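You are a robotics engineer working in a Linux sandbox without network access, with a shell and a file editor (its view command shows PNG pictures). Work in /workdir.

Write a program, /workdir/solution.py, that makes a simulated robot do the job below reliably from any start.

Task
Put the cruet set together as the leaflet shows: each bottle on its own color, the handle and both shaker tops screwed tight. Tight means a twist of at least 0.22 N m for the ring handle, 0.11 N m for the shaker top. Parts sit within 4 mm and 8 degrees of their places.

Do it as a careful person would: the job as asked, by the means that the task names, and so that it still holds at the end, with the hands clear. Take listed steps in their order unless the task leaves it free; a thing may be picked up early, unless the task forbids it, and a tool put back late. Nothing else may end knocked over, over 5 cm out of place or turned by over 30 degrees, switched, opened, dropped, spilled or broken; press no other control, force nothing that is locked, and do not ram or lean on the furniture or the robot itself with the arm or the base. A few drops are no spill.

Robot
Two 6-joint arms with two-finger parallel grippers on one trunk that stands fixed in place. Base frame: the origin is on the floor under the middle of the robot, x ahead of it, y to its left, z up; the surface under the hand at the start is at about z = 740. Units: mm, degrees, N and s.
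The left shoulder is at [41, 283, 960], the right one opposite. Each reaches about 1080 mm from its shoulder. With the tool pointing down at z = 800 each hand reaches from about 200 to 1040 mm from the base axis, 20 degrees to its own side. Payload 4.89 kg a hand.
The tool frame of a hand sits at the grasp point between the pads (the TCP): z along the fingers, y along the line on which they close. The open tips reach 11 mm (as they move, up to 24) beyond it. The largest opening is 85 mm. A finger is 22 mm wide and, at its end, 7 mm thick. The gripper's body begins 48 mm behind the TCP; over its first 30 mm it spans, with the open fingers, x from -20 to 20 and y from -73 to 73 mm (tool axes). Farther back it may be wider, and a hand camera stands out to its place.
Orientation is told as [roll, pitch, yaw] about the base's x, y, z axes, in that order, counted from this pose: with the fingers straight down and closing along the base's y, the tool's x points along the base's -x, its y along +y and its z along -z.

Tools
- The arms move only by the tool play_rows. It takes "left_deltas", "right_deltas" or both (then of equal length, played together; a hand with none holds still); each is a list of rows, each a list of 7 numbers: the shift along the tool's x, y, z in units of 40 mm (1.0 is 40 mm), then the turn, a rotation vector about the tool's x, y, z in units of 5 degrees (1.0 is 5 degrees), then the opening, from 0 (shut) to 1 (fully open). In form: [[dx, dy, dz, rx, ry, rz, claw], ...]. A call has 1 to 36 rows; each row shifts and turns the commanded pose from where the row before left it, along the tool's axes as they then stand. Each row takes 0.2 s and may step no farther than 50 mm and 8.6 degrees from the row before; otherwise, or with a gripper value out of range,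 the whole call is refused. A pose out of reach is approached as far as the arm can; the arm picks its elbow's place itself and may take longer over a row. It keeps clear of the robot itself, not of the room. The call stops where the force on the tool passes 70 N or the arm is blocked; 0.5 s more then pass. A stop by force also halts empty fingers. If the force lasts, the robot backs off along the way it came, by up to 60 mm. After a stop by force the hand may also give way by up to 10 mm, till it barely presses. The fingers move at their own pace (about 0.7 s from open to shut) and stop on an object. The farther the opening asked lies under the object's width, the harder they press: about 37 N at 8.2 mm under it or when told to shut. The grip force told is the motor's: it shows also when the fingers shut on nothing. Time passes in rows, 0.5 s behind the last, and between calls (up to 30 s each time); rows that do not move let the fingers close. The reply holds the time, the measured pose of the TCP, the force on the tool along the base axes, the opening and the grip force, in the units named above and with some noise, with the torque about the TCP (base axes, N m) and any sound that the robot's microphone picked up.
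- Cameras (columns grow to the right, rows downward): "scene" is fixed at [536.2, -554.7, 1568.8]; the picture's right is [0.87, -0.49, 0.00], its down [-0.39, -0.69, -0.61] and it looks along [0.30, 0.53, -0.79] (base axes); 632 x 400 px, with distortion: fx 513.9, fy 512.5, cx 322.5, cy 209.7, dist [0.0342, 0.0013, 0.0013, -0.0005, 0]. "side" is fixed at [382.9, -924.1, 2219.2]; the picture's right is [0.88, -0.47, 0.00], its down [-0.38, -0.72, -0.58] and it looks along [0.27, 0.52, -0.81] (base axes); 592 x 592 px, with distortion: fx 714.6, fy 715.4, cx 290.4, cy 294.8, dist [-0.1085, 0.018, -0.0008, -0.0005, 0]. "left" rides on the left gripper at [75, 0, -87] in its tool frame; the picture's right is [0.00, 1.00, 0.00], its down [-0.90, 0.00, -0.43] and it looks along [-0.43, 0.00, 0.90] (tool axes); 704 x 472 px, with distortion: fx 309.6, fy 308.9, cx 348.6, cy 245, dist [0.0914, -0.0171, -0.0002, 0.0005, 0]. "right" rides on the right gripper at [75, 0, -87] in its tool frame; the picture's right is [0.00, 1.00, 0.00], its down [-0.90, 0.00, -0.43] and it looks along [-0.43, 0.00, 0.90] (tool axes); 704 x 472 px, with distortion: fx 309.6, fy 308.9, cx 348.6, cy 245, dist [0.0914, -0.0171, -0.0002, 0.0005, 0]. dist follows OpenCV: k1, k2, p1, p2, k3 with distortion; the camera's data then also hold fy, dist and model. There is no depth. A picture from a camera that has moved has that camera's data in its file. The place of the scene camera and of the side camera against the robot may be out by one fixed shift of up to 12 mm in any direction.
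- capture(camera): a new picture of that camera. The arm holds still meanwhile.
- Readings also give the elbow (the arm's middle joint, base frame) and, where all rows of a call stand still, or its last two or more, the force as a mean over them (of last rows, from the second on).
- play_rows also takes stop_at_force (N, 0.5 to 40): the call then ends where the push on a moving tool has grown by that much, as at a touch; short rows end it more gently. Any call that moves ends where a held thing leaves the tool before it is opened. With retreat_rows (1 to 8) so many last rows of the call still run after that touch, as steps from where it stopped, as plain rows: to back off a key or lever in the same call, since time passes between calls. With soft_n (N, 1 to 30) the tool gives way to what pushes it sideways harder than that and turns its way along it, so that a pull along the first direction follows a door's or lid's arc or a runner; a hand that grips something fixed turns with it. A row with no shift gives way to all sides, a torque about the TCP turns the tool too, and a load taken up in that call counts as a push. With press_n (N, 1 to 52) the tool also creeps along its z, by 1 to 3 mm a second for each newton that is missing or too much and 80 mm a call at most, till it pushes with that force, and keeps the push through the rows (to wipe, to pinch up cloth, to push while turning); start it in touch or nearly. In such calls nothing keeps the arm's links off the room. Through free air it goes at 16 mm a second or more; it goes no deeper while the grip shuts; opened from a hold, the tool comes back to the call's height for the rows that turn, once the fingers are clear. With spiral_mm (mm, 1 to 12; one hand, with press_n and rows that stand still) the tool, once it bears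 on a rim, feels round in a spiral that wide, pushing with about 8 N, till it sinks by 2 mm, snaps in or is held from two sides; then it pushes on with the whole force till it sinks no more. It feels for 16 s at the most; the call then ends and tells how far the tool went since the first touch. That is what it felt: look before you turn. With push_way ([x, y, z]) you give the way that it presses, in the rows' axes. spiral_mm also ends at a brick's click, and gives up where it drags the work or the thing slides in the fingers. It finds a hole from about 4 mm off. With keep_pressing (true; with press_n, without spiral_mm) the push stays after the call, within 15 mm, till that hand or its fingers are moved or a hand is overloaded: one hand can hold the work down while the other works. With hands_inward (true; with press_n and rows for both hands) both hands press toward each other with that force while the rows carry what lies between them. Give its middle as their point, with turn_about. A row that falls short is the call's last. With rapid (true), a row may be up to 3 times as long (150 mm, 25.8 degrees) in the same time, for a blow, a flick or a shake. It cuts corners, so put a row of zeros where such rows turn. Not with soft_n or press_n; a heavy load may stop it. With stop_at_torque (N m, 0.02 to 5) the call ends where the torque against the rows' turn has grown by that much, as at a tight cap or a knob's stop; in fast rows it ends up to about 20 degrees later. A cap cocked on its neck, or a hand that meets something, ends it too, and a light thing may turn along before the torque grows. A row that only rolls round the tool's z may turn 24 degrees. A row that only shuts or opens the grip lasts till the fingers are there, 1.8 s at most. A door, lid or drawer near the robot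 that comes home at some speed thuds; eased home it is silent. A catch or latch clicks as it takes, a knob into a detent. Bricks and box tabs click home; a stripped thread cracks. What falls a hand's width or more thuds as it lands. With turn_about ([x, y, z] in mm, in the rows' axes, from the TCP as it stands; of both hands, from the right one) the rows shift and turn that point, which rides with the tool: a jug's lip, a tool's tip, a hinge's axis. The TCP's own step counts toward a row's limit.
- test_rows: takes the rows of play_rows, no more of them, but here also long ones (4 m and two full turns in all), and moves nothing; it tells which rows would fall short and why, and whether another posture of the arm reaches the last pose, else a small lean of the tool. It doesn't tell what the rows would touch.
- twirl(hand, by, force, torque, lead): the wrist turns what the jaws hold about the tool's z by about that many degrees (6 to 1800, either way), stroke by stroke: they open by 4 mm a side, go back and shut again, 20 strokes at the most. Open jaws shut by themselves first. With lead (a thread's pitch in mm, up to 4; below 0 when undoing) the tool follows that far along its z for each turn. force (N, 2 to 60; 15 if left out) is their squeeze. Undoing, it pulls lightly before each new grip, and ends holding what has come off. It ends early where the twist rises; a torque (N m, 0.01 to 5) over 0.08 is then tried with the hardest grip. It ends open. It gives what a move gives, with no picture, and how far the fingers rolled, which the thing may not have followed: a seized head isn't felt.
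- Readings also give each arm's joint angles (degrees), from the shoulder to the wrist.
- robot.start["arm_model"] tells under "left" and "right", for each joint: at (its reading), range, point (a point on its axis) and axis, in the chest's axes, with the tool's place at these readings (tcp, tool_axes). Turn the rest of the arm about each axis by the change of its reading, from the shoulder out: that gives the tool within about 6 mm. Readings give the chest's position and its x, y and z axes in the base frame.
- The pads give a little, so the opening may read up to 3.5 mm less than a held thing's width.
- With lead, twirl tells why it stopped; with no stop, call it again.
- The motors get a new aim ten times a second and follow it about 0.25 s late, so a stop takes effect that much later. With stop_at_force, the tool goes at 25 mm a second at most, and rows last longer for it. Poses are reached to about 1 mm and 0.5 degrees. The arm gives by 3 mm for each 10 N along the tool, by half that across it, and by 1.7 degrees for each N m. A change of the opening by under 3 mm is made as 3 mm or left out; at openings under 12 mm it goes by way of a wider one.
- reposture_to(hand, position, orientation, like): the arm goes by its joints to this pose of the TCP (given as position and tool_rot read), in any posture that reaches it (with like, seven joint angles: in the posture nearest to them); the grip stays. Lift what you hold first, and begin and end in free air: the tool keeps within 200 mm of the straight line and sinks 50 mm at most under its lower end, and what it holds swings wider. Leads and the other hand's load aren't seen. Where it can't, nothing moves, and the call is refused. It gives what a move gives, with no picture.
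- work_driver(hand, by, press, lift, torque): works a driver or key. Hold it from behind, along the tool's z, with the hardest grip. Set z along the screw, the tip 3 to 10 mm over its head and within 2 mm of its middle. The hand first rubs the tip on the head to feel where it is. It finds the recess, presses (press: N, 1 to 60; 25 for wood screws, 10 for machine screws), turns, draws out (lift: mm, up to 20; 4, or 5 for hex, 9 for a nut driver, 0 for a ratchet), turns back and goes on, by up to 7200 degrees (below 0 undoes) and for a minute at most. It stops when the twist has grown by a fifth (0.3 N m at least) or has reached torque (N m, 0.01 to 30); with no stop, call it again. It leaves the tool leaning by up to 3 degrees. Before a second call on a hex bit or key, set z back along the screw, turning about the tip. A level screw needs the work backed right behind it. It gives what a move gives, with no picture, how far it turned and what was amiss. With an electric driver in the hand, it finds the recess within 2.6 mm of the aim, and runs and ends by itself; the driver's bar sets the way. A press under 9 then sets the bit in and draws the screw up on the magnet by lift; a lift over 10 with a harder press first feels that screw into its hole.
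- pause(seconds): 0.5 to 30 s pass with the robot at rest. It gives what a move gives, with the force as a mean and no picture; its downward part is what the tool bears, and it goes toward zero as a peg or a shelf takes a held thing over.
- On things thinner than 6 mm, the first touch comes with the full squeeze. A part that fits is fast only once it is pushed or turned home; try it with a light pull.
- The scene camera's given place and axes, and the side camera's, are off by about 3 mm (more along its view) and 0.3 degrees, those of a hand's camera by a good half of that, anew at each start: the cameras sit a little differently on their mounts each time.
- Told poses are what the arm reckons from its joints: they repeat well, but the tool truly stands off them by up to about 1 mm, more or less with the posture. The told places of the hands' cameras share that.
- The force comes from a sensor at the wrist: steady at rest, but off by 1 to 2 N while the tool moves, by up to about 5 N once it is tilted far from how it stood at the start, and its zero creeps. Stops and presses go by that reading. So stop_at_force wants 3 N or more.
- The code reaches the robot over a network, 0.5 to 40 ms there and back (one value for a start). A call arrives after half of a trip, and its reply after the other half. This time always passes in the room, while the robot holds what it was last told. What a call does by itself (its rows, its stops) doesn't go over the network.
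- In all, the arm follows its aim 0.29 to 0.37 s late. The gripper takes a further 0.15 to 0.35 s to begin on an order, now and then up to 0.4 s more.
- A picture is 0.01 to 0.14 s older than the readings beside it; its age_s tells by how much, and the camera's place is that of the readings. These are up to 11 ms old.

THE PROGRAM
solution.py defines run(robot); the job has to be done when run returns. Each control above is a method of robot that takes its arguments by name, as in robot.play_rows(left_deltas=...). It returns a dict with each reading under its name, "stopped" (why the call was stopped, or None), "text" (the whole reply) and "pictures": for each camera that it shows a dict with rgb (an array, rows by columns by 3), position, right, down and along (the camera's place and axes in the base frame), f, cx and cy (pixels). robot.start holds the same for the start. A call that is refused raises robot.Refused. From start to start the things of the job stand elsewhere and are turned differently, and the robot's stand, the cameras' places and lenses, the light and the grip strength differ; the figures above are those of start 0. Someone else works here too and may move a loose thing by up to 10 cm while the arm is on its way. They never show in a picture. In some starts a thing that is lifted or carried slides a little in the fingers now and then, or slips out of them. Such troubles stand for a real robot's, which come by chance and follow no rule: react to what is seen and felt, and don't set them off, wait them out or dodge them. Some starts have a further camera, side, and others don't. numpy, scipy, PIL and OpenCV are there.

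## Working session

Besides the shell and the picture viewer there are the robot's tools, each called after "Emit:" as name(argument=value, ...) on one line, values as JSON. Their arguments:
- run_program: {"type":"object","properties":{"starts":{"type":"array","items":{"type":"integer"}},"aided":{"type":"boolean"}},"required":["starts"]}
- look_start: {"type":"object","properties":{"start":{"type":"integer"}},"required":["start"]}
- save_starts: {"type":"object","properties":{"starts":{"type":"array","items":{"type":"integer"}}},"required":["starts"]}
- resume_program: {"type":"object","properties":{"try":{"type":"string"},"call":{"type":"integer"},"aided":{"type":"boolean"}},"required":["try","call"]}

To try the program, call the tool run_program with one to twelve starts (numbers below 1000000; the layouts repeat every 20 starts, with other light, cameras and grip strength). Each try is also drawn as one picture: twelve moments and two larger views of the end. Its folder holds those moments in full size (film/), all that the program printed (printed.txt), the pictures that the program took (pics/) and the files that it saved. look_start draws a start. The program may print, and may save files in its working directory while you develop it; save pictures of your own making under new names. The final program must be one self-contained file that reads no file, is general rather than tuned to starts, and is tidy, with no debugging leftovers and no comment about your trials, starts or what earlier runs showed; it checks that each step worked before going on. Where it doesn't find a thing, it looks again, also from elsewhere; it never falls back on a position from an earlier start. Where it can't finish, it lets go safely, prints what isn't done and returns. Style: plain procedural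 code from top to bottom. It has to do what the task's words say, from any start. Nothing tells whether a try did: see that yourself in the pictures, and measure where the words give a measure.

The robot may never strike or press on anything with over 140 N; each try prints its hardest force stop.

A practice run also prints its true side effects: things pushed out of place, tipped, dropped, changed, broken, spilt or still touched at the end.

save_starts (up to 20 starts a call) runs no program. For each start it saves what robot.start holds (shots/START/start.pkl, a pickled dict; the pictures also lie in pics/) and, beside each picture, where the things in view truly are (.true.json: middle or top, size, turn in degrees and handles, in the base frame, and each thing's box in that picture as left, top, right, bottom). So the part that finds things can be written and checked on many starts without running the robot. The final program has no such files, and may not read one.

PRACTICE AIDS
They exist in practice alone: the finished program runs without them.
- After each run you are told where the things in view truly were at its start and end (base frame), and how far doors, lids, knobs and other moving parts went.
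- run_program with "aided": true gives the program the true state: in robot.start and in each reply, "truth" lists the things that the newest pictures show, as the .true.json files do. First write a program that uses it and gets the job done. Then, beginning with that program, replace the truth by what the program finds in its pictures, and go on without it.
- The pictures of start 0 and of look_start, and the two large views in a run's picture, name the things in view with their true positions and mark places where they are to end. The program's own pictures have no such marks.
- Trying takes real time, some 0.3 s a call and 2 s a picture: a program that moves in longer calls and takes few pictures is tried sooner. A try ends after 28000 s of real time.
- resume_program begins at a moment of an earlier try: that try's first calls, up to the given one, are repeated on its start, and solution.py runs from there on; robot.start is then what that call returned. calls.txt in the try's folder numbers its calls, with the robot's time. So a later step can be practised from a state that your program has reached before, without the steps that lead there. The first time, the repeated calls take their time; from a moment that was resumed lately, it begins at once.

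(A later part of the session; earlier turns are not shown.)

```bash
cd /workdir; cat src/e_steps.py; cat src/x_dev.py src/x_drop.py src/x_resume.py; cat dev/mkres.py
```

```text
# ---------------------------------------------------------------- putting a part in its seat

# kind: height over the seat for looking, height just over the rim, height under which it has gone in,
# the push that ends the way down, and the step by which it feels about for the opening
ENTRIES = {"frame": (48, 40, 2.5, 6, 0.7), "handle": (40, 19, 8, 4, 0.8),
           **dict.fromkeys(BOTTLES, (66, 48, 2.2, 7, 1.2)),
           "top": (55, 18, 8, 4, 1.2), "stopper": (55, 20, 12.3, 4, 0.7)}
HANDLE_TWIST, TOP_TWIST = 0.22, 0.11


def seat_of(name, on):
    """Where a part belongs; on names the bottle that a top or stopper goes on."""
    seat = place["base"].copy()
    if on:
        seat[:3, 3] = apply(place[on], np.array([0, 0, HEIGHTS[on] - (CORK if "stopper" in name else 12)]))
    elif name in BOTTLES:
        frame = place["frame"] @ shift(0, 0, -FRAME_SEAT)
        frame = min((frame @ turn(0, 0, yaw) for yaw in SQUARE_ON), key=lambda pose: angle(pose, seat))
        seat = blend(link["hand"], seat, frame, 0.5) @ shift(*POCKETS[name], POCKET_FLOOR)
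    else:
        seat = seat @ shift(0, 0, FRAME_SEAT if name == "frame" else HANDLE_SEAT)
    return seat


def plan_fitting(name, on):
    """A grasp that takes a standing part straight to its seat, or None."""
    if lean(place[name]) > 30:
        return None
    seat, kind = seat_of(name, on), kind_of(name)
    x, y, _ = apply(inverse(seat), place["base"][:3, 3])
    yaws = SQUARE_ON if name in BOTTLES + ("frame",) else np.add(ANY_WAY, math.degrees(math.atan2(y, x)))
    return plan_grasp(name, [seat @ turn(0, 0, yaw) for yaw in yaws],
                      square=kind in ("handle", "top", "stopper"), sweep=20 if kind == "top" else 0)


def take_aim(grasp, on):
    """From over the seat, see both the part in the fingers and the seat. False if the stand isn't there."""
    view, before = snap(grasp["hand"]), seat_of(grasp["name"], on)
    look_in_hand(view, grasp)
    if not look_at_stand(view, on):
        lose("base", place["base"][:3, 3])
        return False
    grasp["goal"] = seat_of(grasp["name"], on) @ inverse(before) @ grasp["goal"]
    return True


def insert(grasp, on):
    """Lower the part into its seat. While it lands on the rim, lift it, look again and try a little aside.

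    False if it won't go in, or if it is seen or felt to have slid so far in the fingers that it needs a new grip."""
    hand, hold = grasp["hand"], grasp["hold"]
    look, rim, entered, force, step = ENTRIES[kind_of(grasp["name"])]
    twists = (2, -2) if grasp["name"] in BOTTLES else ()
    rounds = [[(0, 0, 0)], [(0, 0, 0)] + [(0, 0, yaw) for yaw in twists]]
    rounds += [[(r * step * math.cos(a), r * step * math.sin(a), 0) for a in np.arange(6 * r) * np.pi / (3 * r)]
               for r in (1, 2)]
    if not carry(grasp, look):
        return False
    for offsets in rounds:
        if not take_aim(grasp, on) or gap(hold, grasp["hold"]) > 5 or lean(hold @ inverse(grasp["hold"])) > 3.5:
            return False
        for x, y, yaw in offsets:
            goal = grasp["goal"] @ shift(x, y, 0) @ turn(0, 0, yaw)
            height = touch_down(grasp, goal, rim, force)
            if not (holding(grasp) and -6 < height < rim):
                return False
            if height < entered:
                grasp["goal"] = goal
                return True
            rise(hand, rim - height, stride=8)
        rise(hand, look - rim, stride=15)
    return False


def twist_of(hand):
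    """The twist that the tool exerts, clockwise from above."""
    play(hand, [aim[hand]] * 2)
    return -float(measured(hand)[:3, 2] @ reading(hand, "torque"))


def roll(hand, degrees, pitch=0.0, **options):
    """Turn the tool about its own axis, clockwise from above, and follow a thread's pitch."""
    count = math.ceil(abs(degrees) / (6 if options else 20))
    step = turn(0, 0, degrees / count) @ shift(0, 0, pitch * degrees / count / 360)
    return play(hand, [aim[hand] @ np.linalg.matrix_power(step, i + 1) for i in range(count)], **options)


def centre_grip(grasp, opening):
    """If the part has slid in the fingers, grip it anew with the tool upright on the thread's axis."""
    hand = grasp["hand"]
    tool = tool_pose(hand, np.r_[grasp["goal"][:2, 3], aim[hand][2, 3]], DOWN[:3, 2], spin_of(hand, aim[hand]))
    if gap(tool, aim[hand]) > 1 or angle(tool, aim[hand]) > 1:
        jaws(hand, opening)
        settle(hand, tool)
        jaws(hand, 0)


def screw(grasp, stroke, last, opening, pitch, needed):
    """Screw the held part down in strokes that end at the wrist angle last. True once it bears the needed twist.

    It runs down quickly till the twist rises, and is then tightened in small steps with a margin."""
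    hand, strokes, twists = grasp["hand"], math.ceil(360 * (7 / pitch + 1) / stroke), []
    idle = twist_of(hand)
    while strokes and holding(grasp):
        left = spin_of(hand, aim[hand]) - last
        if left < 2.5:
            jaws(hand, opening)
            roll(hand, -stroke)
            jaws(hand, 0)
            strokes -= 1
        elif not twists:
            twists = [0.0] if roll(hand, left, pitch, stop_at_torque=0.08) else []
        else:
            roll(hand, 2.5)
            twists.append(twist_of(hand) - idle)
            if twists[-1] > 1.3 * needed + 0.1 or (len(twists) > 28 and np.median(twists) > 1.3 * needed):
                return True
            if len(twists) > 6 and max(twists[-6:]) < 0.09:
                twists = []
    return False


def tighten_handle(grasp):
    """Screw the ring handle tight, half a turn at a time."""
    centre_grip(grasp, 60)
    return screw(grasp, 180, -90, 60, 1, HANDLE_TWIST)


def tighten_top(grasp, on):
    """Screw a top tight, in strokes as long as the things round it allow."""
    hand, opening = grasp["hand"], grasp["width"] + 8
    centre_grip(grasp, opening)
    points, tool, free = obstacles(grasp["name"], on), shift(0, 0, -4) @ aim[hand], []
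    for way in (1, -1):
        rolled = [tool @ turn(0, 0, way * degrees) for degrees in range(15, 46, 3)]
        clear = [reachable(hand, pose) and room(hand, pose, opening, points) > 3.5 for pose in rolled]
        free.append(12 + 3 * np.cumprod(clear).sum())
    return screw(grasp, sum(free), spin_of(hand, tool) - free[0], opening, 2, TOP_TWIST)


def press_stopper(grasp):
    """Start the stopper in the neck, then press it home with the shut finger tips."""
    hand, tool = grasp["hand"], grasp["goal"] @ grasp["hold"]
    move(hand, shift(0, 0, -6) @ tool, stride=2, stop_at_force=14)
    jaws(hand, grasp["width"] + 8)
    dome = tool.copy()
    dome[:3, 3] = apply(grasp["goal"], np.array([0, 0, 41 + tip_reach(0)]))
    move(hand, shift(0, 0, 18) @ dome, stride=15)
    jaws(hand, 0)
    move(hand, shift(0, 0, -20) @ dome, stride=2, stop_at_force=38)
    if measured(hand)[2, 3] > dome[2, 3] + 1.5:
        play(hand, [aim[hand]] * 10, press_n=50)
    height = measured(hand)[2, 3] - dome[2, 3]
    rise(hand, 20)
    return abs(height) < 3


def fasten(grasp, on):
    """Screw or press a seated part home, if it is of a kind that needs it. True if it is fast."""
    kind = kind_of(grasp["name"])
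    if kind == "handle":
        return tighten_handle(grasp)
    if kind == "top":
        return tighten_top(grasp, on)
    if kind == "stopper":
        return press_stopper(grasp)
    return True


def sits(hand, name, on):
    """See whether a part that was let go is in its seat; if it doesn't show, look again with the wrist turned."""
    for _ in range(2):
        view = snap(hand)
        if look_at_stand(view, on):
            pose, share = refine([view], name, place[name], [0.8, 0.8, 1, 0.7, 0.7, 2])
            if share > SEEN[name] and gap(pose, seat_of(name, on)) < 4 and lean(pose) < 8:
                place[name] = shift(*(pose - place[name])[:2, 3], 0) @ place[name] if on else pose
                return True
        spin = spin_of(hand, aim[hand])
        tool = tool_pose(hand, aim[hand][:3, 3], DOWN[:3, 2], spin - 90 * np.sign(spin))
        travel(hand, raised(hand, tool, TABLE + 200))
    return False


def frame_askew():
    return (turn_of(inverse(place["base"]) @ place["frame"])[2] + 45) % 90 - 45


def square_frame():
    """The frame has play on its post: turn it till its holes lie over the pockets, before the handle clamps it."""
    for _ in range(5):
        if not find("base"):
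            return False
        grasp = abs(frame_askew()) > 1 and plan_grasp("frame", [place["frame"]], square=True)
        if not grasp:
            break
        hand = grasp["hand"]
        if approach(grasp) and look_at_stand(snap(hand)):
            if take_hold(grasp):
                roll(hand, frame_askew())
            let_go(hand, grasp["width"] + 8)
        if not look_at_stand(snap(hand)):
            lose("base", place["base"][:3, 3])
    return find("base") and abs(frame_askew()) < 2


def fit(name, on):
    """Take a part, put it in its seat and fasten it; begin again wherever it is moved, dropped or won't go in."""
    for _ in range(14):
        if not (find("base") and find(name)):
            return False
        grasp = plan_fitting(name, on)
        if not grasp and not set_out(name):
            return False
        if grasp and pick_up(grasp):
            hand = grasp["hand"]
            if not insert(grasp, on):
                aim_at_table(grasp)
                if put_down(grasp):
                    lose(name, place[name][:3, 3])
                continue
            fast = fasten(grasp, on)
            yaw = turn_of(inverse(grasp["goal"]) @ measured(hand) @ inverse(grasp["hold"]))[2]
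            place[name] = grasp["goal"] @ turn(0, 0, yaw)
            fitted.append(name)
            let_go(hand, grasp["width"] + 8)
            if sits(hand, name, on):
                return square_frame() if name == "frame" else fast
            fitted.remove(name)
            lose(name, place[name][:3, 3])
    return False


# ---------------------------------------------------------------- the job

# The leaflet's steps in their order: the part, the bottle that it goes on, and the step in words.
STEPS = [("frame", None, "the frame on the post"),
         ("handle", None, "the ring handle screwed tight"),
         ("pepper", None, "the pepper shaker on blue"),
         ("salt", None, "the salt shaker on white"),
         ("vinegar", None, "the vinegar cruet on red"),
         ("oil", None, "the oil cruet on green"),
         ("top1", "salt", "the salt shaker's top screwed tight"),
         ("top2", "pepper", "the pepper shaker's top screwed tight"),
         ("stopper1", "oil", "the stopper in the oil cruet"),
         ("stopper2", "vinegar", "the stopper in the vinegar cruet")]


def set_base():
    """Have the base where both hands reach it from straight above, with room round it."""
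    spot = free_spot("base", dict.fromkeys(HANDS, 770), place["base"][:2, 3])
    if np.linalg.norm(spot - place["base"][:2, 3]) < 25:
        return True
    grasp = plan_grasp("base", [shift(*spot, TABLE) @ turn(0, 0, yaw) for yaw in ANY_WAY])
    return grasp is None or (pick_up(grasp) and put_down(grasp))


def prepare():
    """Find the parts, set out the base and measure both hands' cameras against it."""
    survey()
    for _ in range(5):
        if find("base") and set_base() and calibrate("left") and calibrate("right"):
            return True
    return False


def clear_away(hand):
    """Lower what the hand still holds till it rests, let go of it and park the hand."""
    aim[hand] = measured(hand)
    width = reading(hand, "gripper_width")
    if claw[hand] == 0 and width > 3:
        rise(hand, TABLE - aim[hand][2, 3], stride=10, stop_at_force=5)
        let_go(hand, width + 10)
    park(hand)


def run(robot):
    link.update(robot=robot, reading=robot.start, hand="left")
    for hand in HANDS:
        aim[hand], claw[hand] = measured(hand), 85.0
    done = 0
    try:
        if prepare():
            for name, on, _ in STEPS:
                if not fit(name, on):
                    break
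                done += 1
    except robot.Refused as refusal:
        print("The robot refused a call:", refusal)
    for hand in HANDS:
        clear_away(hand)
    if done == len(STEPS):
        print("The cruet set is together.")
    for _, _, words in STEPS[done:]:
        print("Not done:", words)


import builtins, pickle, sys, time, traceback
NAMES={'cruet stand base':'base','bottle frame':'frame','oil cruet':'oil','vinegar cruet':'vinegar','salt shaker':'salt','pepper shaker':'pepper','ring handle':'handle','shaker top':'top','cruet stopper':'stopper','stopper holder':'holder'}
D={'n':0,'truth':[]}
def log(*a):
    with open('log.txt','a') as f: builtins.print(f"{link['reading']['clock']:.0f}",*a,file=f)
def tpose(t): return shift(*t['centre'])@turn(0,0,t['yaw'])@turn(t['tilt'],0,0)@shift(0,0,-t['size'][2]/2)
def R(v,n=1): return np.round(v,n).tolist()
def err(name,P):
    ts=[tpose(t) for t in D['truth'] if NAMES.get(t['name'])==kind_of(name)]
    if P is None or not ts: return ''
    T=min(ts,key=lambda T:gap(T,P))
    if lean(T)>30 or lean(P)>30:
        h=shift(0,0,MODELS[kind_of(name)]['cloud'][:,2].max()/2); T=min(ts,key=lambda T:gap(T@h,P@h)); return f"cerr{R((P@h-T@h)[:3,3])} lean {lean(P):.0f}/{lean(T):.0f}"
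    return f"err{R((P-T)[:3,3])} lean {lean(P):.0f}/{lean(T):.0f}"
def snap(hand):
    play(hand,[aim[hand]])
    r=link['robot'].capture(camera=hand); D['n']+=1; D['truth']=r.get('truth') or []
    tag=sys._getframe(1).f_code.co_name
    if tag=='look_round': tag=sys._getframe(2).f_code.co_name
    pickle.dump((r['pictures'][hand],{k:v for k,v in link['reading'].items() if k not in('pictures','arm_model')},D['truth'],dict(hand=hand,place=dict(place),fitted=list(fitted),extra=D.get('grasp'),mount=dict(mount),table=dict((h,table.get(h)) for h in HANDS))),open(f"p{D['n']:03d}_{tag}.pkl",'wb'))
    return make_view(hand,r['pictures'][hand])
_play=play
def play(hand,poses,**o):
    st0=_play(hand,poses,**o); r=link['reading']; st=r['stopped']
    snd=[l[:80] for l in r['text'].split('\n') if 'sound' in l or 'hear' in l or 'short' in l]
    if (st and (not o or 'left the' in st)) or snd: log('  !!',hand,st and st[:70],snd,reading(hand,'position'),reading(hand,'gripper_width'))
    return st0
def wrap(fn,show):
    def w(*a,**k):
        if a and isinstance(a[0],dict) and 'hold' in a[0]: D['grasp']=dict(a[0])
        t=time.process_time(); r=fn(*a,**k); t=time.process_time()-t
        s=show(r,*a)
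        if s is not None: log(fn.__name__,s,f"cpu{t:.0f}" if t>4 else '')
        return r
    return w
_refine=refine
def refine(views,name,pose,spreads,axes=None):
    P,sh=_refine(views,name,pose,spreads,axes); who=sys._getframe(1).f_code.co_name
    if who=='look_in_hand': D.setdefault('lih',[]).append(round(sh,2))
    if who in('look_at','look_at_stand','sits','calibrate'):
        c=MODELS[kind_of(name)]['cloud'].mean(axis=0)
        log('    ',who,f"p{D['n']}",name,f"{sh:.2f}",'d',R(apply(P,c)-apply(pose,c)),R(turn_of(P@inverse(pose))),err(name,P))
< truncated lines 342-420 >
...V+bGQr8LcmsxFMhlX8lbVk97Cr9CTNp9/TDQ5UhME2A5BM/yRn8AqMZBt881PyAUnE6xqLVxeNJBIOu+hAHscrbkruRR7xJRfkAvkg2NiNvvENHDQVqXUtlou1XHlHaSd1zCyFhFTG2Xw9+ZwkRUyMLe4UVqewpg/rdgrrFs0f8Tsb+Md8DjKp1TS78Dbq/DiFf/97to59zOayibAKA+vF2sE172aX6U90L6hYX0xFLGyzB5JpK9qI1qG/kePwzR8wQ/6JbrGIzCKTMUWeJwq4iMQcCSVPoWO0BBn3EQ2mSR3yu3xOPi2flI/DNw5jqVjLlXc4O6lzZrESUjlnePbkcxeVMGHtFNb0EYH0Yd1OYd2ieZfyJz/J8/hWZNJkPp2/xBUegfkRyO9R84cJf2UN+4DNZONYHNOxMNaWNWd3sUv0v8ilJVS8jAyio71pBxpEH6B30kswix9JNrpFGvmMLCHvkLfI6+BiOKxTIgPIs+gYnUg79Iwg2Gcz5JL7SEPwcTfyiZ9arr3D2UmdM0tBpZ3125PPcVbCxKvKKHQK63aKPuoWzSClmdJQqadc4Id5JkxzFV/AJ/N4zI/evB3yhx8/z46wPbCKz9h77E02Bn9Zy7ojgTRjfuyijQrrBFmIDPIKHUIF+iwNxTNvBrP4k5wlx9AtMuAW6zFFFoOLmWQKGQe/GIKOIYCMcNKTdAUbIaQtkkkb8PEICcTysJZr73B2UsfMUplngvfkcyGWMDFZeQX/H6QYlEj1s49gPMJ65kxfmOY+vp2vs82PISCsOw/mD/I7VKvIYOkshSXBNV9iMUgg3VgwnkkhFdYJkooMsojOoOPp86C4L+0Ks2hJ76P10C1+JgeJCZxvJuvAxRJY5xwyjUxCxxgJMgYhk+jBRiT6Rm/MlG6kC5bF39Ry7R3OTmrPR+VeHcCTz5n6rKLDxIhXxilTlYnKaGWIQpWBuNX6KWlrZFKraf7OT/BcdX68z99E/hjE+6H3PMbv4z78f+w/bCdLYyvxNxPYi2wQ68+62qi4BK/IRwbZSD+hyaB3Eh1Jo2EWvTBDWtOH0C186DlyElPECC62kA2YI8tB/gIYxjTyGnrGi3jdQ8lgGCglMnqHHmtHlFquvKO0k5bwUdlXjPDkcyvbM/EPdIsRSqwiKv3UTFpomg2UO5TzICmL/1vNHwl8FGc8XLWKhvx3VoAZtZ1tYMvRnf6BXBpto6IZvOIy+peF/gBqP6cf0UQ6BdPuOSrScNoF3SIQbnEXpshv5AS4MIH3b8m/MB8/JUtBxjtkLrLqVHjGq0gmL5PRWAYj0C+Hq+XKO0o7aREflX8VEc89B3sX5e+wykEgYbwyTXlTmaS8pAxT96cIV03zcaUl6LHOjzN8P1wklS/nb/PXVKvow0N4C66Ba55ge/HX1rNl8JgiKrrBK5ojg1wFrfvpbjzHL2E+79DpmCHxoFmLPtcJ3a4FbUz96B/g4iRMKR+vbzs6xkaQ8RlZgVf8PubJfNAxC69/OrrHVHhVQhneUdpJC/moiivLeO61GhyZmKMk4P8vqKaphWl0sZsff/ACvpdvg6Uu5rP5q3woek9P/hR/mPvzS0ggeehL64qpGASv6I4MEsDuYX/Q0/QgLPg7pJBV9D1Mu8noFnFUhlv0wBT5Cw0AF3fRa+QC+R9S6o8kD2TsQM/YRFLBxhfoGyvx2pegT34ARpJRrr2jtJNa+aiaqw157jVduqIfGJQYZaQyQXlDmae8BdMco5qmoPRVeiqdMD8eVR5C/rhTuQSajPwb1Sre4mP5c3DNMP4kb4YEcpEdZ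7l2VLwI29QimbYDp/cyX/YrPYpetgM2/DldQhegW0yAW8QgiUTSMLyWx2GdTeAXd9Cr6BinQMYBYoZlZMIztiGZfI21IQ2Tcx0s+yu1h5T2jtJOauWjqq5A5bnXfuqmRODdj0VveFWZrsxXEkHGROVFZajCbfOjKH9Yt1/9plrFJr6av4tJNIbHcC3mUjB/iNfnF+yoWAAqX0Iy1bFesN5H2P2sHruAtLyPZqKnrUO3SKZzaQIdiykyiBrARQ/akT5JH0VKvY/607r0d3Ier/Mk3Okg+Q9eswn9MQsutQu5ayfKlXeUdtKqvCqZ514jrjtyp6gMVkaBhDeVBUqSMttpfnRVPxNrgexqtYpf+I+w1H/xFLjmVPSeQbw/DPZx3tSOivWwzXeQTMfAdg3sGThOG9aU+bPfMUMOwYa3o1usQYJehCQyBZYcj34h0n7wi840BB0jEGQ0Rs+4k/qCjYt4vWfQG0/Ao44hcx2Gdbj2Dmcnrdor1dWkvScq91qSPZAwZLz/o2GXM5R3lA/QK2Yor2N+xGOiWPOHdT+bp5TH8Pj7lLuUayBqH98BL1nBFyCBjAZt/RyoyINtbkAyTWJvsnFwG5lFsC7wzQDWkNVh55BO99EsTLs0zLyPaZLKxVjMkcGU0CjkkR70byAjmAahFzYFGw3QN+5E5/BBPvkdKfwyuVSGdzg6aVVfvbAmMVG515ztqfRHPxiCtPG6MlNZqHysvGebH4X5Q69uv+qkPAmraIbfqq/8jtmTz7/n6zGJ5vMpcFd7Ki7CNvfCbtNYCnuPzWQT2QjG4Zs9WAh7lDVhfsghZ+gRupdmYIpsoKthF0mwzqnwixfpMEwSiQ6EPfeiXTFN2iNxt0ZPbAF/agrfuB+TpRG916V3ODpp1V/RsuYzcaPXpu6tDFAo7OFluOUsZZGyTFlimx8TME/iFKZEFVtFIBzE6pqXYal5SCDr+FL0HnsqHoJtXkJ3MsNv09ln7AM2l03GLItlesyQUPSxABhnXXYR+fQQzaU/0C3g4jO8hvfo2+h5k5GtR4GMGLw2Pe2PrtEb/bAL3KkD+GgLQoIxW/7i0jvsnbQ6rnJae5m43jXs+ygDYZPPK68o/0ASfVdZrqxSPoRXvKVMUbdfDcZk0apbNf+qPG5zzTuUi0ggueg5a52oCEYG8edXWAH7Dwz3a7aGfYznMo2NxQwhrB9ySAg8uCnTMB92nhYgoebSXXQr5sgaupJ+SBfSOUgkk+l49Ix4OgRsMExIHWy6L3rHs7QPGOmFV+7KO0qctHqufOuZTDh+2pGgzFWSlZXK5+AiWXkbxvmamkqtVtEf7HSxueYDyCx3KBf4MW5yoqI/MsiT/GGu4b+z/7EDbA+ewzq2gi1ib7FJ7AWkUz17Fmm5LTLzA3DOa8hKBegXe+FD2+i/kUc+o8tBRhJNpG9hmrwGNl5G34hHvnqOxtJoysEILcM7Ctmovqsh305MfKWshlW8i5+KrCIaadW6rdt67bDWSoBKRV3lvBMVo5FBtDyMP8Vb8Ibch59FEjax79lGthrJOBHp9BV0C8a08OBOmCItkVCtXJynp+AXFpqD9LQViWQt/Rw9Ywny1EKwMQsTZSo6xyT4xjhklDGgxJV3FLJRnVfIvr2Y+EpJURbDN2crU2EVo9VtFVbX7IlZ85RKhTWX1lXO2VExH//+i0g3UbwnD+GB/D5+Bz8P3zSzXZghXyIHJaFbvAa3eA5puR/riYRq5eIBdjfSyGX6Cyz5IM3HK9mJTLKJptIv0TVW4dV9BDoW0XfoPBAyBzY6y6V39FKPRfQyUVVMbFT+if9brWImLMO6rcLqmjolQk0g1lz6sBMV65BBFvCpfAx/jut5H/40f4w/CN+8guRzgGWzbSwV3eIjNo+9wSawkXiOIuuLLNIRGTUQz7shu5P9SS/Q0/S/IMNCjZgmO+i3dDNe2wb6FWzjM/oJCFmB2bLMpXeUf9V0LxM3y8TXSqryBazifXVbxWTcN1J5DunEmkB6qFu7S6iwTpBcZJD1fAVfyKfzsXwol3g4/mYwUvA9/Bo7y46xfHSLzewrtpIlI4kkIC2PgF2I6Be9kEaeYo8hj9wP86zH/gAZv8AyjtEDYCMXr2w3Osf36B3fgJBNsI50F97xkpeJKmdis7Je+Qy59D3VNV9HKrEmEKJSEeZExQVkkDxk3FSewt/lb/FXeTxnSCHdeTvMkMa8HtLpz+gWOXCLdCSRZexdNkflYiQbzGT4xTOsG+uAjvEoexhk3MPqM192FZ7xC0zjJ3oUFroffOTTPGpCByntHTO9TFQDE/+nbFLWKp+qrpmoTFcTSLxKxUAnKjRqMv2J5/Md/F98NX+fz+avIYUMwt/sjRnShj+EHHKN/Qq3sLBM9h1LY5+zpcgiV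i4msFFsCOPII31hnl3YX0HGY6wFXsl9YMOP1YWDXqUXkU/O0jP0f/RndBBn71jqZaJamNipfKek47tPlCXKIjWBTFKpiHWiIsCWTC/zk3wf38U38S/4Yv42/tYYPgQzJIJ34W3xDBrz+nCL00gi+SwDzyxV5eJdpJE3kFJfZsPxrAnTsUiQ0Q2W0Q7+GQQDbc4eZI1hGxp2F7pHPTBSx8E7Cq9d6GWiepjYpXyr/Ev5Uk0gScocZRqoeNmJiqdsyfQe5U7ld36K/8iz+Df4G8thFm/yCZghCtJpL3SLv8AtGvK6/CKc8zDbq3KRxr5gK9j7eK5vsX+gY7zInsdzp8zA+rNweEY3mMZf4RrBrA34CAQhAWCkmZ13nPAyUa1MWGurmkBWKR8hl5amooeNihZKE6WhUl+5xn/hh7kRvpnKP8EMmcMn85d4HLpFJO/G2/Mg3hRTxJdfgF0cAhe7MUfSkVJT2BJMkkQ2g00BGS/BPoewQegaBphGX/Z3dI4e4KMzCOkI6/hrsXf4MC8T1clESaUpa3BbaSoKM0io0k5pg3+pqXKvcpfiq/wG39yLv/FvzJCPkU6no1uM4NFcx5/lnTFFAnkTfjf3ARenMEfMbA/bjjyyAR1jJZLqIvY2esZU9hr88yUY6DD2HOhgTAIfOhDSHzml0Dva47V6majebVaOtUbdWmFPRWEGiVB6qtc7f1wJVJop96kp5BIv4PsxQ7bydXwV/uIcPgVuMZRTTJHePJQ/oXKh4XWQRk6z42w/M2GSbGOb2HqQsYp9jLT6DrrGW2wa+sZE0DGGjQYf8SBkCItTvSPCy0Q1M1FWlVBRmEGoolMilV5KF+WvSrDyqNIc/6bVLP7gZzBDcvl2nq52i4V8Bp/ER2OKyLw/7KITfxJcPMgb8Dv4VeSRAhiGhRnZLpDxNSzjS/YZusbH7AP0jQWgYxamyhvIKFPY6+gg1itFeJmoXibKrxIqRijPKUzRK/2UPkpX5Wn8W4/ZzMIPM+Q8P4EckolusQFu8SGfx9/gr/IX+GDYhZWLUMyRIN6MN+J3YZJcwvM8ATL2oWdksh3sW3SNNLaWrWGr0TmWwTc+LJ4rr3qZqGYmKlJzkExfU15RRipxClcEpb/yrNJd9U2rWTykzpA7kENOo1vk4e99jb+6En87kU+FXVi5kPkA3gcpNQR5pCU6RkMk1WvsEjuLnnGMHbiuf3qZqD4m3KnX1ePQhyrRiqhoVd+0moV1hjyMdNpA7RYX+Enk0xz+PabIGiTU9/hclYtRmCMUzymch91gTvUyUT1M3EiNVoYpMYqsntm/tzpD2iKdtkQOsXaLesqf/CySiAXO+R3fWKnbs7xMVD0TN1ODbWbxjDpD2iOHPFIN2729TFQtEzf/n+tPTav68zEvE1V3pYbKqNJ7V1TH5+heJqqCicqqsvbCqur9bbxMVDYTlVll7a1Z1fvleZmoTCYqt8req7uq99/1MlFZTFR+lX30R1Xv5+9lojKYqIoq7yixqj4eyMvEzTJRNVXe0aRVf9ygl4mbYaLqqryjzqv++GIvEzfKRFVW+WenqI7zEHiZcJ+Jqq7yz2JTHecr8TLhHhNVX9c721XVn9fIy4Q7TFRPXe+seFV9/rOvvExUmInqquudPbOqz5NYWF4mrs9Eddb1zrJbtedTtdZULxPXZaJ66/pn467a8y4Px3cjvEyUy0T11/XP2l+V52ePwnd63OJloqxznLW6BVWRq3tU3XUc/obvuuCWHrc1E2WfC9HvFlVFrgJUVdd7aYXvHsEtbXDP7cCEe+dM/eWWVcWvFlb514Xyw3d345aGuKeJhzFxs+dWNt/SquhVBSv/+nGH8d1x3HIa9/wu16nFTFT2Odi33uKq+NVHK/s6k2vxXSpu+Qb37MYjDtYiJqryWg2f1oCq+FWKK/d6tFPx3Zu4ZR7uWYxHfFWjmaiua7rMrxHlztXMK/O61Tp8J+GWGNwzGo+YikfWNCaq+9pPr9aYeoERmEQInpk/uwATzsZz/RwONANZYzA8IqxKrm8fiO9a45b2uKcHHqHHI0fWCCZu1TXiYmtQxeD5hLJHWUP2Oz0Bcr+jXyIpzaLjkT51MMu2mBqFROST7SA+hbwL9ifAIRg6RHfSHpmyCVLEFUyL3fJGl9ejtr+m7FkY+i/4+ht+uoJ1qz7ufQiPao9H97ttryUZUcMqDAm5CasDk9gHt1xPl6KzTaLPUwHPvz3MUoOpUUhEKnwpCeSPxcwQ4ZR/Q4d4mDSAP5yUc7B+LJfnlnHd+pJrT3+L93wrvm7DTxm41Yx7C6Tzki8eHXCbXnO2fQ2sAObHziEtZ+J5roITT6EjKcHk64D02QBmWYCpUUjEQnA/hjyHNaAPeZo8pm5bOC/vk7fCHubJr8qD5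f6YBkFyI/SFX6TDkkna4XSN+gV4x+fj60L89CFuXY17N+FRJjz6F8nnFjBx669NXRPrXnaV/oTp9g1M4j06Hc85GpkplAbRRkifp2CWOzE1Col4Gak7ivREygiEQ9QlBTCIdfCHKfJQWQseAmWNfEk6jvd4m7ReWiUlI71Pg5mPwdQdhjVqMN7vWHyNw08jcetE3JuIR63Co7fht45XGhO15Rr2NbXOYG5sp+voEky68UjQA9Uzpj9A69AzSJ+7YJYpmBpWImLJQBj1U7DKhuQa1oht6BBz5JcwSbuhP2jkC5gFu6V0KUVaJM2QJkgjpEFI8H1h590weTtgrWqPCsF3obilN+4x4BEj8MgZ+I0U/GZlMRFsyjCONGqMa3K0OWey52eHZKfsKchqlzU+c8tu/92pu+J/CLvln3icqMF1hGapc2MBnUzjqYip15Y2o3fS3/BaMpE+P4VZTsfUGAwiwkhbEkA05DJmxiZ5MZbCECSHtnJjWOQROEKqtBRr/iRpuESkSLzv7aQgqbnUWNJI9aW6ki/eax98rYufNLi1Oe5th0dF4tHD8VuJ+O3KYSLUZDZONDY3bs6JyfHNWZEdnp23J2DP8Ky0TL/M2BryKVjNru/oGiRQ69zgNBwm0RJueYkcJ0byDfkCnjQDZvkcXmUPEPEwuZtckPNg2O/CIRgSQ6BcT/4ZxpgOQ5gjjcNs0OJ9fkJ6WLoH7/958RSS/H5YugkTOBuVg+/ycctR3HMeM/kePPIJ/IYWvzkO/0JlMBFhKjAmGtsZjTnjc5rlbMkeku2fHbcntQZ9MlrTKw0mPJdOoHFUS7vQ1vQ+mEQB0ob12l2LyWykz6Ewy56YGgEg4pxsgkUskMfAtJ+WH0SHOAAbWC3NwwyIxTzoKAVKDaU/xdPiQdEo7hA3ixuQ5j+BqS/DklyKryvw0xrcuhn3GvGo0+KfYkP8Vkf8dmylMDHI5GtaZYw0ns5ZmNP5ln8yWpqJ2lCLaALyhowE2pY+ROvRszCJH5A2lpO3yWt4dSKyRgg8QoMeYYJdz5NHwyqfQoY8CzfciBSRAG/USp2klpI/esMRdIOt4lpxpZgsJopvipOR6F+Brb+EehnfTcAtb+KeZDxiLR6Zg984L/rjt61c3DwTE00BNejTcmcmakuNpTHIG51ooDo3jpFs1SSS8LpGEUbCkT4DYZaXMTXWgYhRcj85WPaXC+AQa7BUxsIIwmAHGvBwUNwlpuG9XihOF8eL8WKMKIpaMQKpvheWZk987YOftLg1BveOx6MW4tFp+K2DNi5unokEU03ag8KRidpT8VSgPWgw8oYP/VmdG/8kH8AkxpAY0g+v8TGkz2swy1RMjdEg4nG5vvxfaTvSwkwkhwFIE02kq1jbMzATloiz0QmGiRLe+65ie7G12EJsKt4vNsI7fC++3o+fWuDW9rg3Ao8ahkfPxm9tKObCc5moXRUJu2xB76LnyEGSQdIwNxLJRJiEjnQnwaQJqUsOI2u8C4/QokfUl4/DIpZL06Q46RmpDSbGabhjOmxhFmZDjNhP7Cw+LjYTNaKveFE4I5wQjgmHsUQP4esx/HRGuCj44t5meFRnPDoGvzXLjgvPZKK2VRiedWPY5UliQt74jCzCa3qBEPIMaY+04UcK5G1In6/CLJ/C1PgviFgm/UOKwcxoiXxxFL74ubgAa3yMGCl2EFvi/b4qnBIOCEZhp/CNkC5sENZimX6Frxvw0ze41Yh7TwlXBQ0e3QG/Zc+FJzJRGyuA+tHfYJc7yXqyhMxCAo3F3Aglj5AG5LycJX+CV82QNRrCI7ajR/xDikaGbI6ZsR8ZYinMIB6e0AlzwU/8DUsvS9iCpbhCeF+YL8wSpgtTsVQT8HU6fpqPW1fg3i141CHhN8EPv+XIhacxUVvrD3KCGMlm2OU7ZDJelYH0UOeGL9kHt5wjD5G7I32ehVmmYGrEgIiHpEtivrgRCWKSGA1/bI3+cE74EV1gg7BcWCBME8YJI4TBAhUEQYflGoWvAn4ajFvH4d4FeNQGPPpHF1x4EhO1twq7xDqymLwFu4wmEaQDEuhd5KS8VU6WX5Ij5ED5CtLnGphlHKZGcxCRh3V6Id5FQQyFHfwJW8gQ1guLhZl4z4fg/Q8XugohQrAQJATifW2Fr0H4KQS3huPeIXjUTDx6vQsuPIeJ2l0mskXtEq+T54medCNtkDeuyDmYG1NkSW4r15MPSBuxHEbALFtiauSDiHewjAYiRTTCxMgXNmHNnyWMERQhUggV2ghNBY1QRzhnOGk4gmV7CF9PGs4Z6uDWprg3FI9S8GjXXHgGE7W/NsAlZqJLKCSchMAu65Ojcro8Tx4qd5Mbyz/DLT+UxiJ9toFZ7sfUWIglpBWfxMw4JWRiqSUJE4VYIQKdI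EDwF3415Bk2GVIMiwyzDdOwdBPwdTZ+SsGteYZfDf54VAge7ZoLT2DCE+ozkkSm4BXpkUHbkEbkorxbXo68oZWDMDdypNVSgkSkEKTPozDLZPT4gSDCXzyBd/NTYbYwCsYQKrQQ6gtH8L4nGyYaBhkiDKGGYMOjeEdb4WswforArRNx7yb0jfrlcFHbmfCUmkPGkRgSCZcIQJc4Im+U58qD5VBZIx+R0qV50jCYRBPpNNLnUpilgKmhARHbhZVIFENhCcFCA+GkId0w1xBnCDMEGHwNBXqzPkO/DUt4K75m4KcCvS/uCcMj5uKR5XFRm5nwpHqBSEgcj5PGcIksdIkJcn/Y5QXkjWXSBEkrBcEkTOLnSJ/RMMtGmBo7QcQ0pImecMi6QhY6wFB0A43hOBhYpU/UT9SP1MdhGcfi60j8lIhbt+mP6zV4VPlc1F4mPKuGkAEkFK/Nn/wkb4JLxKld4pCUqn6W3UnSSEfEdHGBGI/02QxmmYmpMR1EhOFdvYx5kIDZ0NhwRJ+K9364PlLfTt9cr9HXxXvpg68a/NQOtw7Hvan6I9flonYy4Xn1LHmKNCW+ZK+8Wn4drzdIviTtlpZK46S+yBvnxQxxmTgBbtka6TMfy2o2pkZPvJ/nDOsMYwxPG66gC8zDMu2ob6g/rTPqNuvW6FZgOS/F1zX4yag7rWuIe2MrwEVtZMIzqw25l/wqfy8nyyPlMLmRfBwukSgNljrCLg8igc5CVuwEkziG9JkEswzH1LgMIkbBIQv0a/Rj9WHoCAd1abqFuvG6GJ1W1wfvY0981eKn8bg1TXdQp6kQF7WNCU+tlsQPKTRVnikzua3sI5ukFGkSXCIQXWKXuAR5IxK54JyQISxH+tTBLOsKm9AjguEQy2ENbdAf0nWz8P531jXT+erORB3Dsj6Er2eifHFLZ9wzq8Jc1CYmPLl8SZ78iTxR7icHyL9I26RF0nCpm9QQLpEmzkaX6CD6iT9i4s8SYpE+G8AsEzA1CkBENIxhP5ZqvK6Tzg/v3ZaoFVHzo6ZjaSfg63z8tAXL3Q/3VpSL2sOEp9cO+X1Mju5yQ/mwtF6aIRHpCelPMUdcCZfoJ7aEXe7EvB+D96wF0mcyzPIKpkYciMjDbBDQDY5FrY+aGTUkKjwqJCoI72ArfA3BT0Nw63q3uKgdTNwOlSgPktvLvpgcq5BCI6WHpdPiVnGhOEzsDJc4JGzAtFfwjtUX0pE+Gxu2wSPaoEcshDVodJlRSVGxYMA/Km9gysDZAxNQs/Fd3kB/3BrrJhc1jwnnM1Ak3CalR+Y4L+2QkqURmBz3wC/XitNFSXxcvCpkwSXGCZF4v47gvQtF+pwHszyN5SmAiO2YE+FRDaLSB8YNDBhYoM3AMt+KrwXaANyS7jYXNYGJ8s5AEXXbVIT8kFyAdSER60Q7yVcyYnKMFyPEZuIpYYuwQBgCl/CHXcYZNIZULEWNPh0e0Qw9YnpUWNRldIbGA1O1w7XttBq8dz742g4/pWob3wAXt4KJip6BotVtVffKh7AuTMM6EYTMsQPrSDzWFY14AOvNNEEQ2gi/wiXCkDcS8U4exLvaCR6RhB5xeeAo9Iex4CBtwPgB2gE9UVp8lzZAcwNcDK1GJtw9A8Uvt12ZsS5MxDrRXDqF9SMR60l70Vc0Yr0Zh/WnqZCHdSkALjFc31CfhvfUT7ce73IDvF8F2mjt/gHxA/wGbOk/vz/eN3zd0t8Pt7jPRWM4bNUycaNnoNh6W9YyrA+9pcbSUawfb2I9aS1exDrzPtadroIGk2OQwdewSh8Jl1io64x3aybe43RMjbEgQjsgs39sf//+Kf2w7Pul9PPHT+5zMU+/TX9FX1VM3MwZKObftjUS64RG2o/1YzLWkxbiGawz87HuhAh1hBSswQVYp9rpjVi/mum2YF3zj4qDR2i08SAiDO9Xat92fX1Q7fqm4j1wn4swJJo16ierlcvEzZ6BIva2rlCpvpSP9WMC1pOm4gmsM7Ow7gQL57AehRrMWKea6zfjXfTVrYBL5CFrDIdH+A2IxbsV3Tc+cktEAmoL3gP3uUjHdG+jfq4aW6lM3OwZKNrf9lVXMmH9eAXryf3iMawz07HuBAknsR4FGzKwTmn0a3Ra3RmsZyFRKXCJdtrx8Aj//qkgIiwi9e94v/6eijXTfS7ikQP263z0RVU+E9NM1XUGCm/5SDlYP17GetJIPIx1ZirWnUDhCNajR2GYcfq6+hW6Psgc06OComYPzMDk0A6YD49o13cLiAh7Bu8A1kz3uTgG5xPQLZbaVc9ymJhtqp4zUHirsG7muAu8B9/dCBdJUZlqt+jpUGX/nUWm6jgDhbdK6maYUPu1m1w0gJ1MV6eIc5X1d1JMVX8GCm851k30ie0+293lImHg5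YHWbpHgolz/nU2mqj4DhbdK1433idTtqW5xMRb5sHCKtHJZrv5Onqlqz0DhLdd1g46pUhG2s+Jc7B8QbZsiCWVUaSYOmaryk1FvlV3uZ9ESKrbsrBgXmf21xVNka5lVnUx4q/xyb5tVCRU+2xN2xv9QES7CiqeIj7a8qi4mvHX9qvi27UIqikwT78iudruux0W03RTpeZ2qDia8VbGq2GdgYU7pw8pEQkbqdbiwnyIJ168qZsJbFa/rf1ZeOpEWMuG/uzwuHKdIRaoqmfCWu1X2PjWut1IUMpGwO3Z32VzYTxGfvhWrqmDCuqdVgrduoErve1felqsiJvwyt5TNhd0USahwVRYT9ntatfLWDVfJPrrX25pZxETPzPhM11w42oVbdRNMuNrTaqu3brJiK7SFu4QJn6w0F1w424V7dSNMlLWnVay3KqHcZWJ4lsaJi+jSduFWucdEeXta+ei9VTnlHhNbs1IduAgrZRfuljtMlLen1VJvVWK5x0TcnsZ7irjQZmY62UWC23XEVDl7WnmrcssdJhL2pO8p5CI6a38pu/Bxu06aKmNPK29VfrnDRKts/2wrFwVZY53sIiUjwe06Z7r5Pa28VTXVyg0mYrEmX96TYDdFCrmYvzvB7aqTe7N7Wnmr6qriTCRkT8e63CC7aIoUcjEeftHT7dLk3tyeVt6q2qo4E5nZSWq38Lfjoh3I8HG7mubezJ5W3qr6qigTh7KPZa/PnmnHRQD8IgP3u1utcm98S6a3qqcqykSnHD+8eyVc5O1J2TMbjuFu3TgT3qq+qhgTPZERSrgYAr8IyQ7Ce+l23RATYRXZR8NblVkVYmJpzqxiLrZkr8ieD/NMcLvcZSLMtk+Xt6q7KsbEwZw0lYvOSJC+OWfgGIfcLveYKNx7p+L7aHirMqsiTPgYNUYrFwtzxoMMbU4fvKPuVmCue1u3C6mo+D4a3qrMqggTscaOxobG0znGnM05a3JW4DZ3Kyi3olu3S6hwcx8Nb1VmVYCJRONwY6SxnbE53tG66P7uVnBuRbZuRztQ4a1bWtdlYqtxm3EVyJiI9TwOP7tbi1b4FP6XNDbpubl3vDB02Nik4XcOv6ufz5tJw+9+K0mf9Jd+vv3q4od759YZ9nTSrJmFt9Udfr9Wq+17Df+pX/r54Pdn9dH4d10R9vXIN8LC8z/uqf6T9cbEPz+8rH/zXfzGd+GzwpKXDwh7MHe5+hvj5tZ7fszgV15K0s69Y/jg0UOSbM9q3FP/D7ESOCY=')))
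    link.update(robot=robot,reading=robot.start,hand=st['hand'])
    for hand in HANDS: aim[hand],claw[hand]=measured(hand),reading(hand,'gripper_width')
    place.update(st['place']); fitted[:]=st['fitted']; mount.update(st['mount']); table.update(st['table']); table['margin']=np.float64(table['margin'])
    g=st['grasp']
    if g:
        claw[g['hand']]=0.; assert not insert(g,None); aim_at_table(g)
        if put_down(g): lose(g['name'],place[g['name']][:3,3])
    else:
        log('seen',look_at_stand(snap(st['hand'])),frame_askew())
        if 2==2: lose('handle',place['base'][:3,3])
        square_frame()
    for name,on,_ in STEPS[1:3]:
        if not fit(name,on): print('failed',name); break
    for hand in HANDS: clear_away(hand)
"""write src/x_resume.py: go on from a saved state. args: run picture-number held(0/1) last-step"""
from rp import *
import base64,zlib
run,n,held,last=sys.argv[1],int(sys.argv[2]),int(sys.argv[3]),int(sys.argv[4])
vs=[load(f) for f in files(run,'survey')]; restore(pic(run,9)); chart_table(vs)
v=pic(run,n); restore(v)
st=dict(place=dict(place),fitted=list(fitted),mount=dict(mount),table={k:(np.float16(x) if k=='margin' else x) for k,x in table.items()},grasp=v['ex']['extra'] if held==1 else None,hand=v['ex']['hand'])
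open('/workdir/src/x_resume.py','w').write(f'''

import base64,zlib
def run(robot):
    st=pickle.loads(zlib.decompress(base64.b64decode({base64.b64encode(zlib.compress(pickle.dumps(st)))!r})))
    link.update(robot=robot,reading=robot.start,hand=st['hand'])
    for hand in HANDS: aim[hand],claw[hand]=measured(hand),reading(hand,'gripper_width')
    place.update(st['place']); fitted[:]=st['fitted']; mount.update(st['mount']); table.update(st['table']); table['margin']=np.float64(table['margin'])
    g=st['grasp']
    if g:
        claw[g['hand']]=0.; assert not insert(g,None); aim_at_table(g)
        if put_down(g): lose(g['name'],place[g['name']][:3,3])
    else:
        log('seen',look_at_stand(snap(st['hand'])),frame_askew())
        if {held}==2: lose('handle',place['base'][:3,3])
        square_frame()
    for name,on,_ in STEPS[1:{last}]:
        if not fit(name,on): print('failed',name); break
    for hand in HANDS: clear_away(hand)
''')
```

```bash
cd /workdir; sed -n 42,95p src/x_dev.py; echo ------; cat src/x_drop.py; echo -----; cat dev/rp.py; echo ----; cat dev/ins.py; ls runs | tail -30
```

```text
    if who in('look_at','look_at_stand','sits','calibrate'):
        c=MODELS[kind_of(name)]['cloud'].mean(axis=0)
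        log('    ',who,f"p{D['n']}",name,f"{sh:.2f}",'d',R(apply(P,c)-apply(pose,c)),R(turn_of(P@inverse(pose))),err(name,P))
    return P,sh
_lih=look_in_hand
def look_in_hand(view,g):
    name=g['name']; pose=view['tool']@inverse(g['hold']); _lih(view,g); P=place[name]; c=MODELS[kind_of(name)]['cloud'].mean(axis=0); L=D.pop('lih')
    log('    ','look_in_hand',f"p{D['n']}",name,f"{max(L):.2f}",'d',R(apply(P,c)-apply(pose,c)),R(turn_of(P@inverse(pose))),err(name,P),float(L[0]),int(np.argmax(L)))
_cand=candidates
def candidates(views,masks,area,name,rest):
    r=_cand(views,masks,area,name,rest); D['cands']=[(s*(0.85 if lean(rest)>120 else 1),p) for s,p in r]; return r
def judged(fn):
    def w(views,name,pose):
        P,sh=fn(views,name,pose)
        for s,p in D.get('cands',[]):
            if p is pose: link.setdefault('log',[]).append((name,round(lean(p)),s,sh,P))
        return P,sh
    return w
confirm=judged(confirm); confirm_closely=judged(confirm_closely); locate.__defaults__=(confirm,0.12)
def show_locate(r,views,area,name,*a):
    r=r[0] if r else None
    L=sorted(link.pop('log',[]),key=lambda x:-x[2]*x[3])[:3]
    return f"{name} {None if r is None else R(r[:3,3],0)} {err(name,r)} "+' '.join(f"{l}:{s:.2f}*{sh:.2f}" for n,l,s,sh,P in L)
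locate=wrap(locate,show_locate)
pick_up=wrap(pick_up,lambda r,g:(g['name'],g['hand'],bool(r),'tilt',round(180-lean(aim[g['hand']])),'cost',round(float(g['cost']),1),'w',reading(g['hand'],'gripper_width')))
put_down=wrap(put_down,lambda r,g:(g['name'],bool(r),R(g['goal'][:3,3],0),round(lean(g['goal']))))
touch_down=wrap(touch_down,lambda r,g,*a:(g['name'],round(float(r),1),reading(g['hand'],'ft_force')))
insert=wrap(insert,lambda r,g,*a:(g['name'],r))
TW=[]
twist_of=wrap(twist_of,lambda r,*a:TW.append(round(r,2)))
def show_screw(r,g,stroke,*a):
    s=(g['name'],bool(r),'stroke',float(stroke),list(TW)); TW.clear(); return s
screw=wrap(screw,show_screw)
_cg=centre_grip
def centre_grip(g,o):
    a=aim[g['hand']].copy(); _cg(g,o); b=aim[g['hand']]
    log('centre',g['name'],round(gap(a,b),1),round(angle(a,b),1),reading(g['hand'],'gripper_width'),reading(g['hand'],'ft_force'))
sits=wrap(sits,lambda r,h,n,o:(n,r))
square_frame=wrap(square_frame,lambda r:(bool(r),round(float(frame_askew()),1)))
take_hold=wrap(take_hold,lambda r,g:(bool(r),'askew',round(float(frame_askew()),1)) if g['name']=='frame' and fitted else None)
lose=wrap(lose,lambda r,n,s:(n,R(s,0)))
set_out=wrap(set_out,lambda r,n:(n,bool(r)))
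push_clear=wrap(push_clear,lambda r,n:(n,bool(r)))
calibrate=wrap(calibrate,lambda r,h:(h,r,R(mount[h][:3,3]),R(turn_of(mount[h]),2)))
plan_fitting=wrap(plan_fitting,lambda r,n,o:None if r else (n,'none'))
_run=run
def run(robot):
    try: _run(robot)
    except Exception: log(traceback.format_exc()); raise
    log('END',fitted)
------


# dev only: drop some parts on purpose, to exercise the recoveries
_carry=carry
def carry(grasp,above):
    name,hand=grasp['name'],grasp['hand']
    if 'rng' not in D:
        D['rng']=np.random.default_rng(int(abs(sum(link['robot'].start['left_position']))*10+link['robot'].start['pictures']['left']['rgb'].sum()%1000))
        D['drops']=[str(D['rng'].choice(c)) for c in (['top1'],['top2'],['stopper1'],['stopper2'])]
        D['drops']=[D['drops'][D['rng'].integers(2)],D['drops'][2+D['rng'].integers(2)]]
        D['shift']=str(D['rng'].choice(['frame','handle','pepper','vinegar','oil','top1','stopper1']))
        log('DROPS',D['drops'],D['shift'])
    if name==D['shift'] and above>30:
        D['shift']=None; r=_carry(grasp,above); a=D['rng'].uniform(0,6.28)
        note('base',shift(60*math.cos(a),60*math.sin(a),0)@place['base']@turn(0,0,D['rng'].uniform(-30,30))); log('SHIFT',name)
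        return r
    if name in D['drops'] and above>30:
        D['drops'].remove(name); rng=D['rng']
        b=place['base'][:3,3]; p=aim[hand][:3,3]; d=np.linalg.norm((p-b)[:2])
        want=min(d,rng.uniform(105,190)+(60 if name=='frame' else 0))
        g=aim[hand].copy(); g[:2,3]=b[:2]+unit((p-b)[:2])*want; g[2,3]=TABLE+rng.uniform(90,150)
        g2=g@turn(*rng.normal(size=2)*14,0)
        travel(hand,raised(hand,g2,0),(name,inverse(grasp['hold'])))
        log('DROP',name,R(g[:3,3],0),round(want))
        jaws(hand,grasp['width']+10); jaws(hand,0)
        return False
    return _carry(grasp,above)
-----
"""replay helpers: full source with saved pictures"""
import os,sys; os.environ['SRC']='a_shapes.py b_motion.py c1_fit.py c2_find.py c3_look.py d_handling.py e_steps.py'
from vt import *
def restore(v):
    ex=v['ex']; place.clear(); place.update(ex['place']); fitted[:]=ex['fitted']; mount.update(ex['mount']); table.update({h:t for h,t in ex['table'].items() if t is not None}); link['hand']=ex['hand']
def pic(run,n): return load(glob.glob(f'/workdir/runs/{run}/p{n:03d}_*.pkl')[0])
----
import glob,re,sys,collections
seqs=collections.defaultdict(list)
for f in sorted(sum((glob.glob(f'/workdir/runs/{p}_*/log.txt') for p in sys.argv[1:]),[])):
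    cur=[]
    for l in open(f):
        m=re.search(r"touch_down \('(\w+)', ([-\d.]+)",l)
        if m: cur.append(float(m[2]))
        m=re.search(r"(insert|put_down) \('([a-z]+)\d?', (\w+)",l)
        if m:
            if m[1]=='insert' and cur: seqs[m[2]].append((f.split('/')[-2],cur,m[3]))
            cur=[]
for k,v in seqs.items():
    print(k,len(v),'first-time',sum(len(c)==1 and ok=='True' for _,c,ok in v),'final range',min(c[-1] for _,c,ok in v if ok=='True'),max(c[-1] for _,c,ok in v if ok=='True'))
    for r,c,ok in v:
        if len(c)>1 or ok!='True': print('   ',r,c,ok)
026_start63
026_start65
026_start68
026_start72
026_start73
026_start74
026_start75
026_start76
026_start77
026_start78
026_start79
027_start112
027_start113
027_start114
027_start115
027_start116
027_start117
027_start118
027_start119
027_start120
027_start121
027_start122
027_start123
028_start113
028_start117
029_start117
030_start113
031_start117
032_start113
033_start117
```

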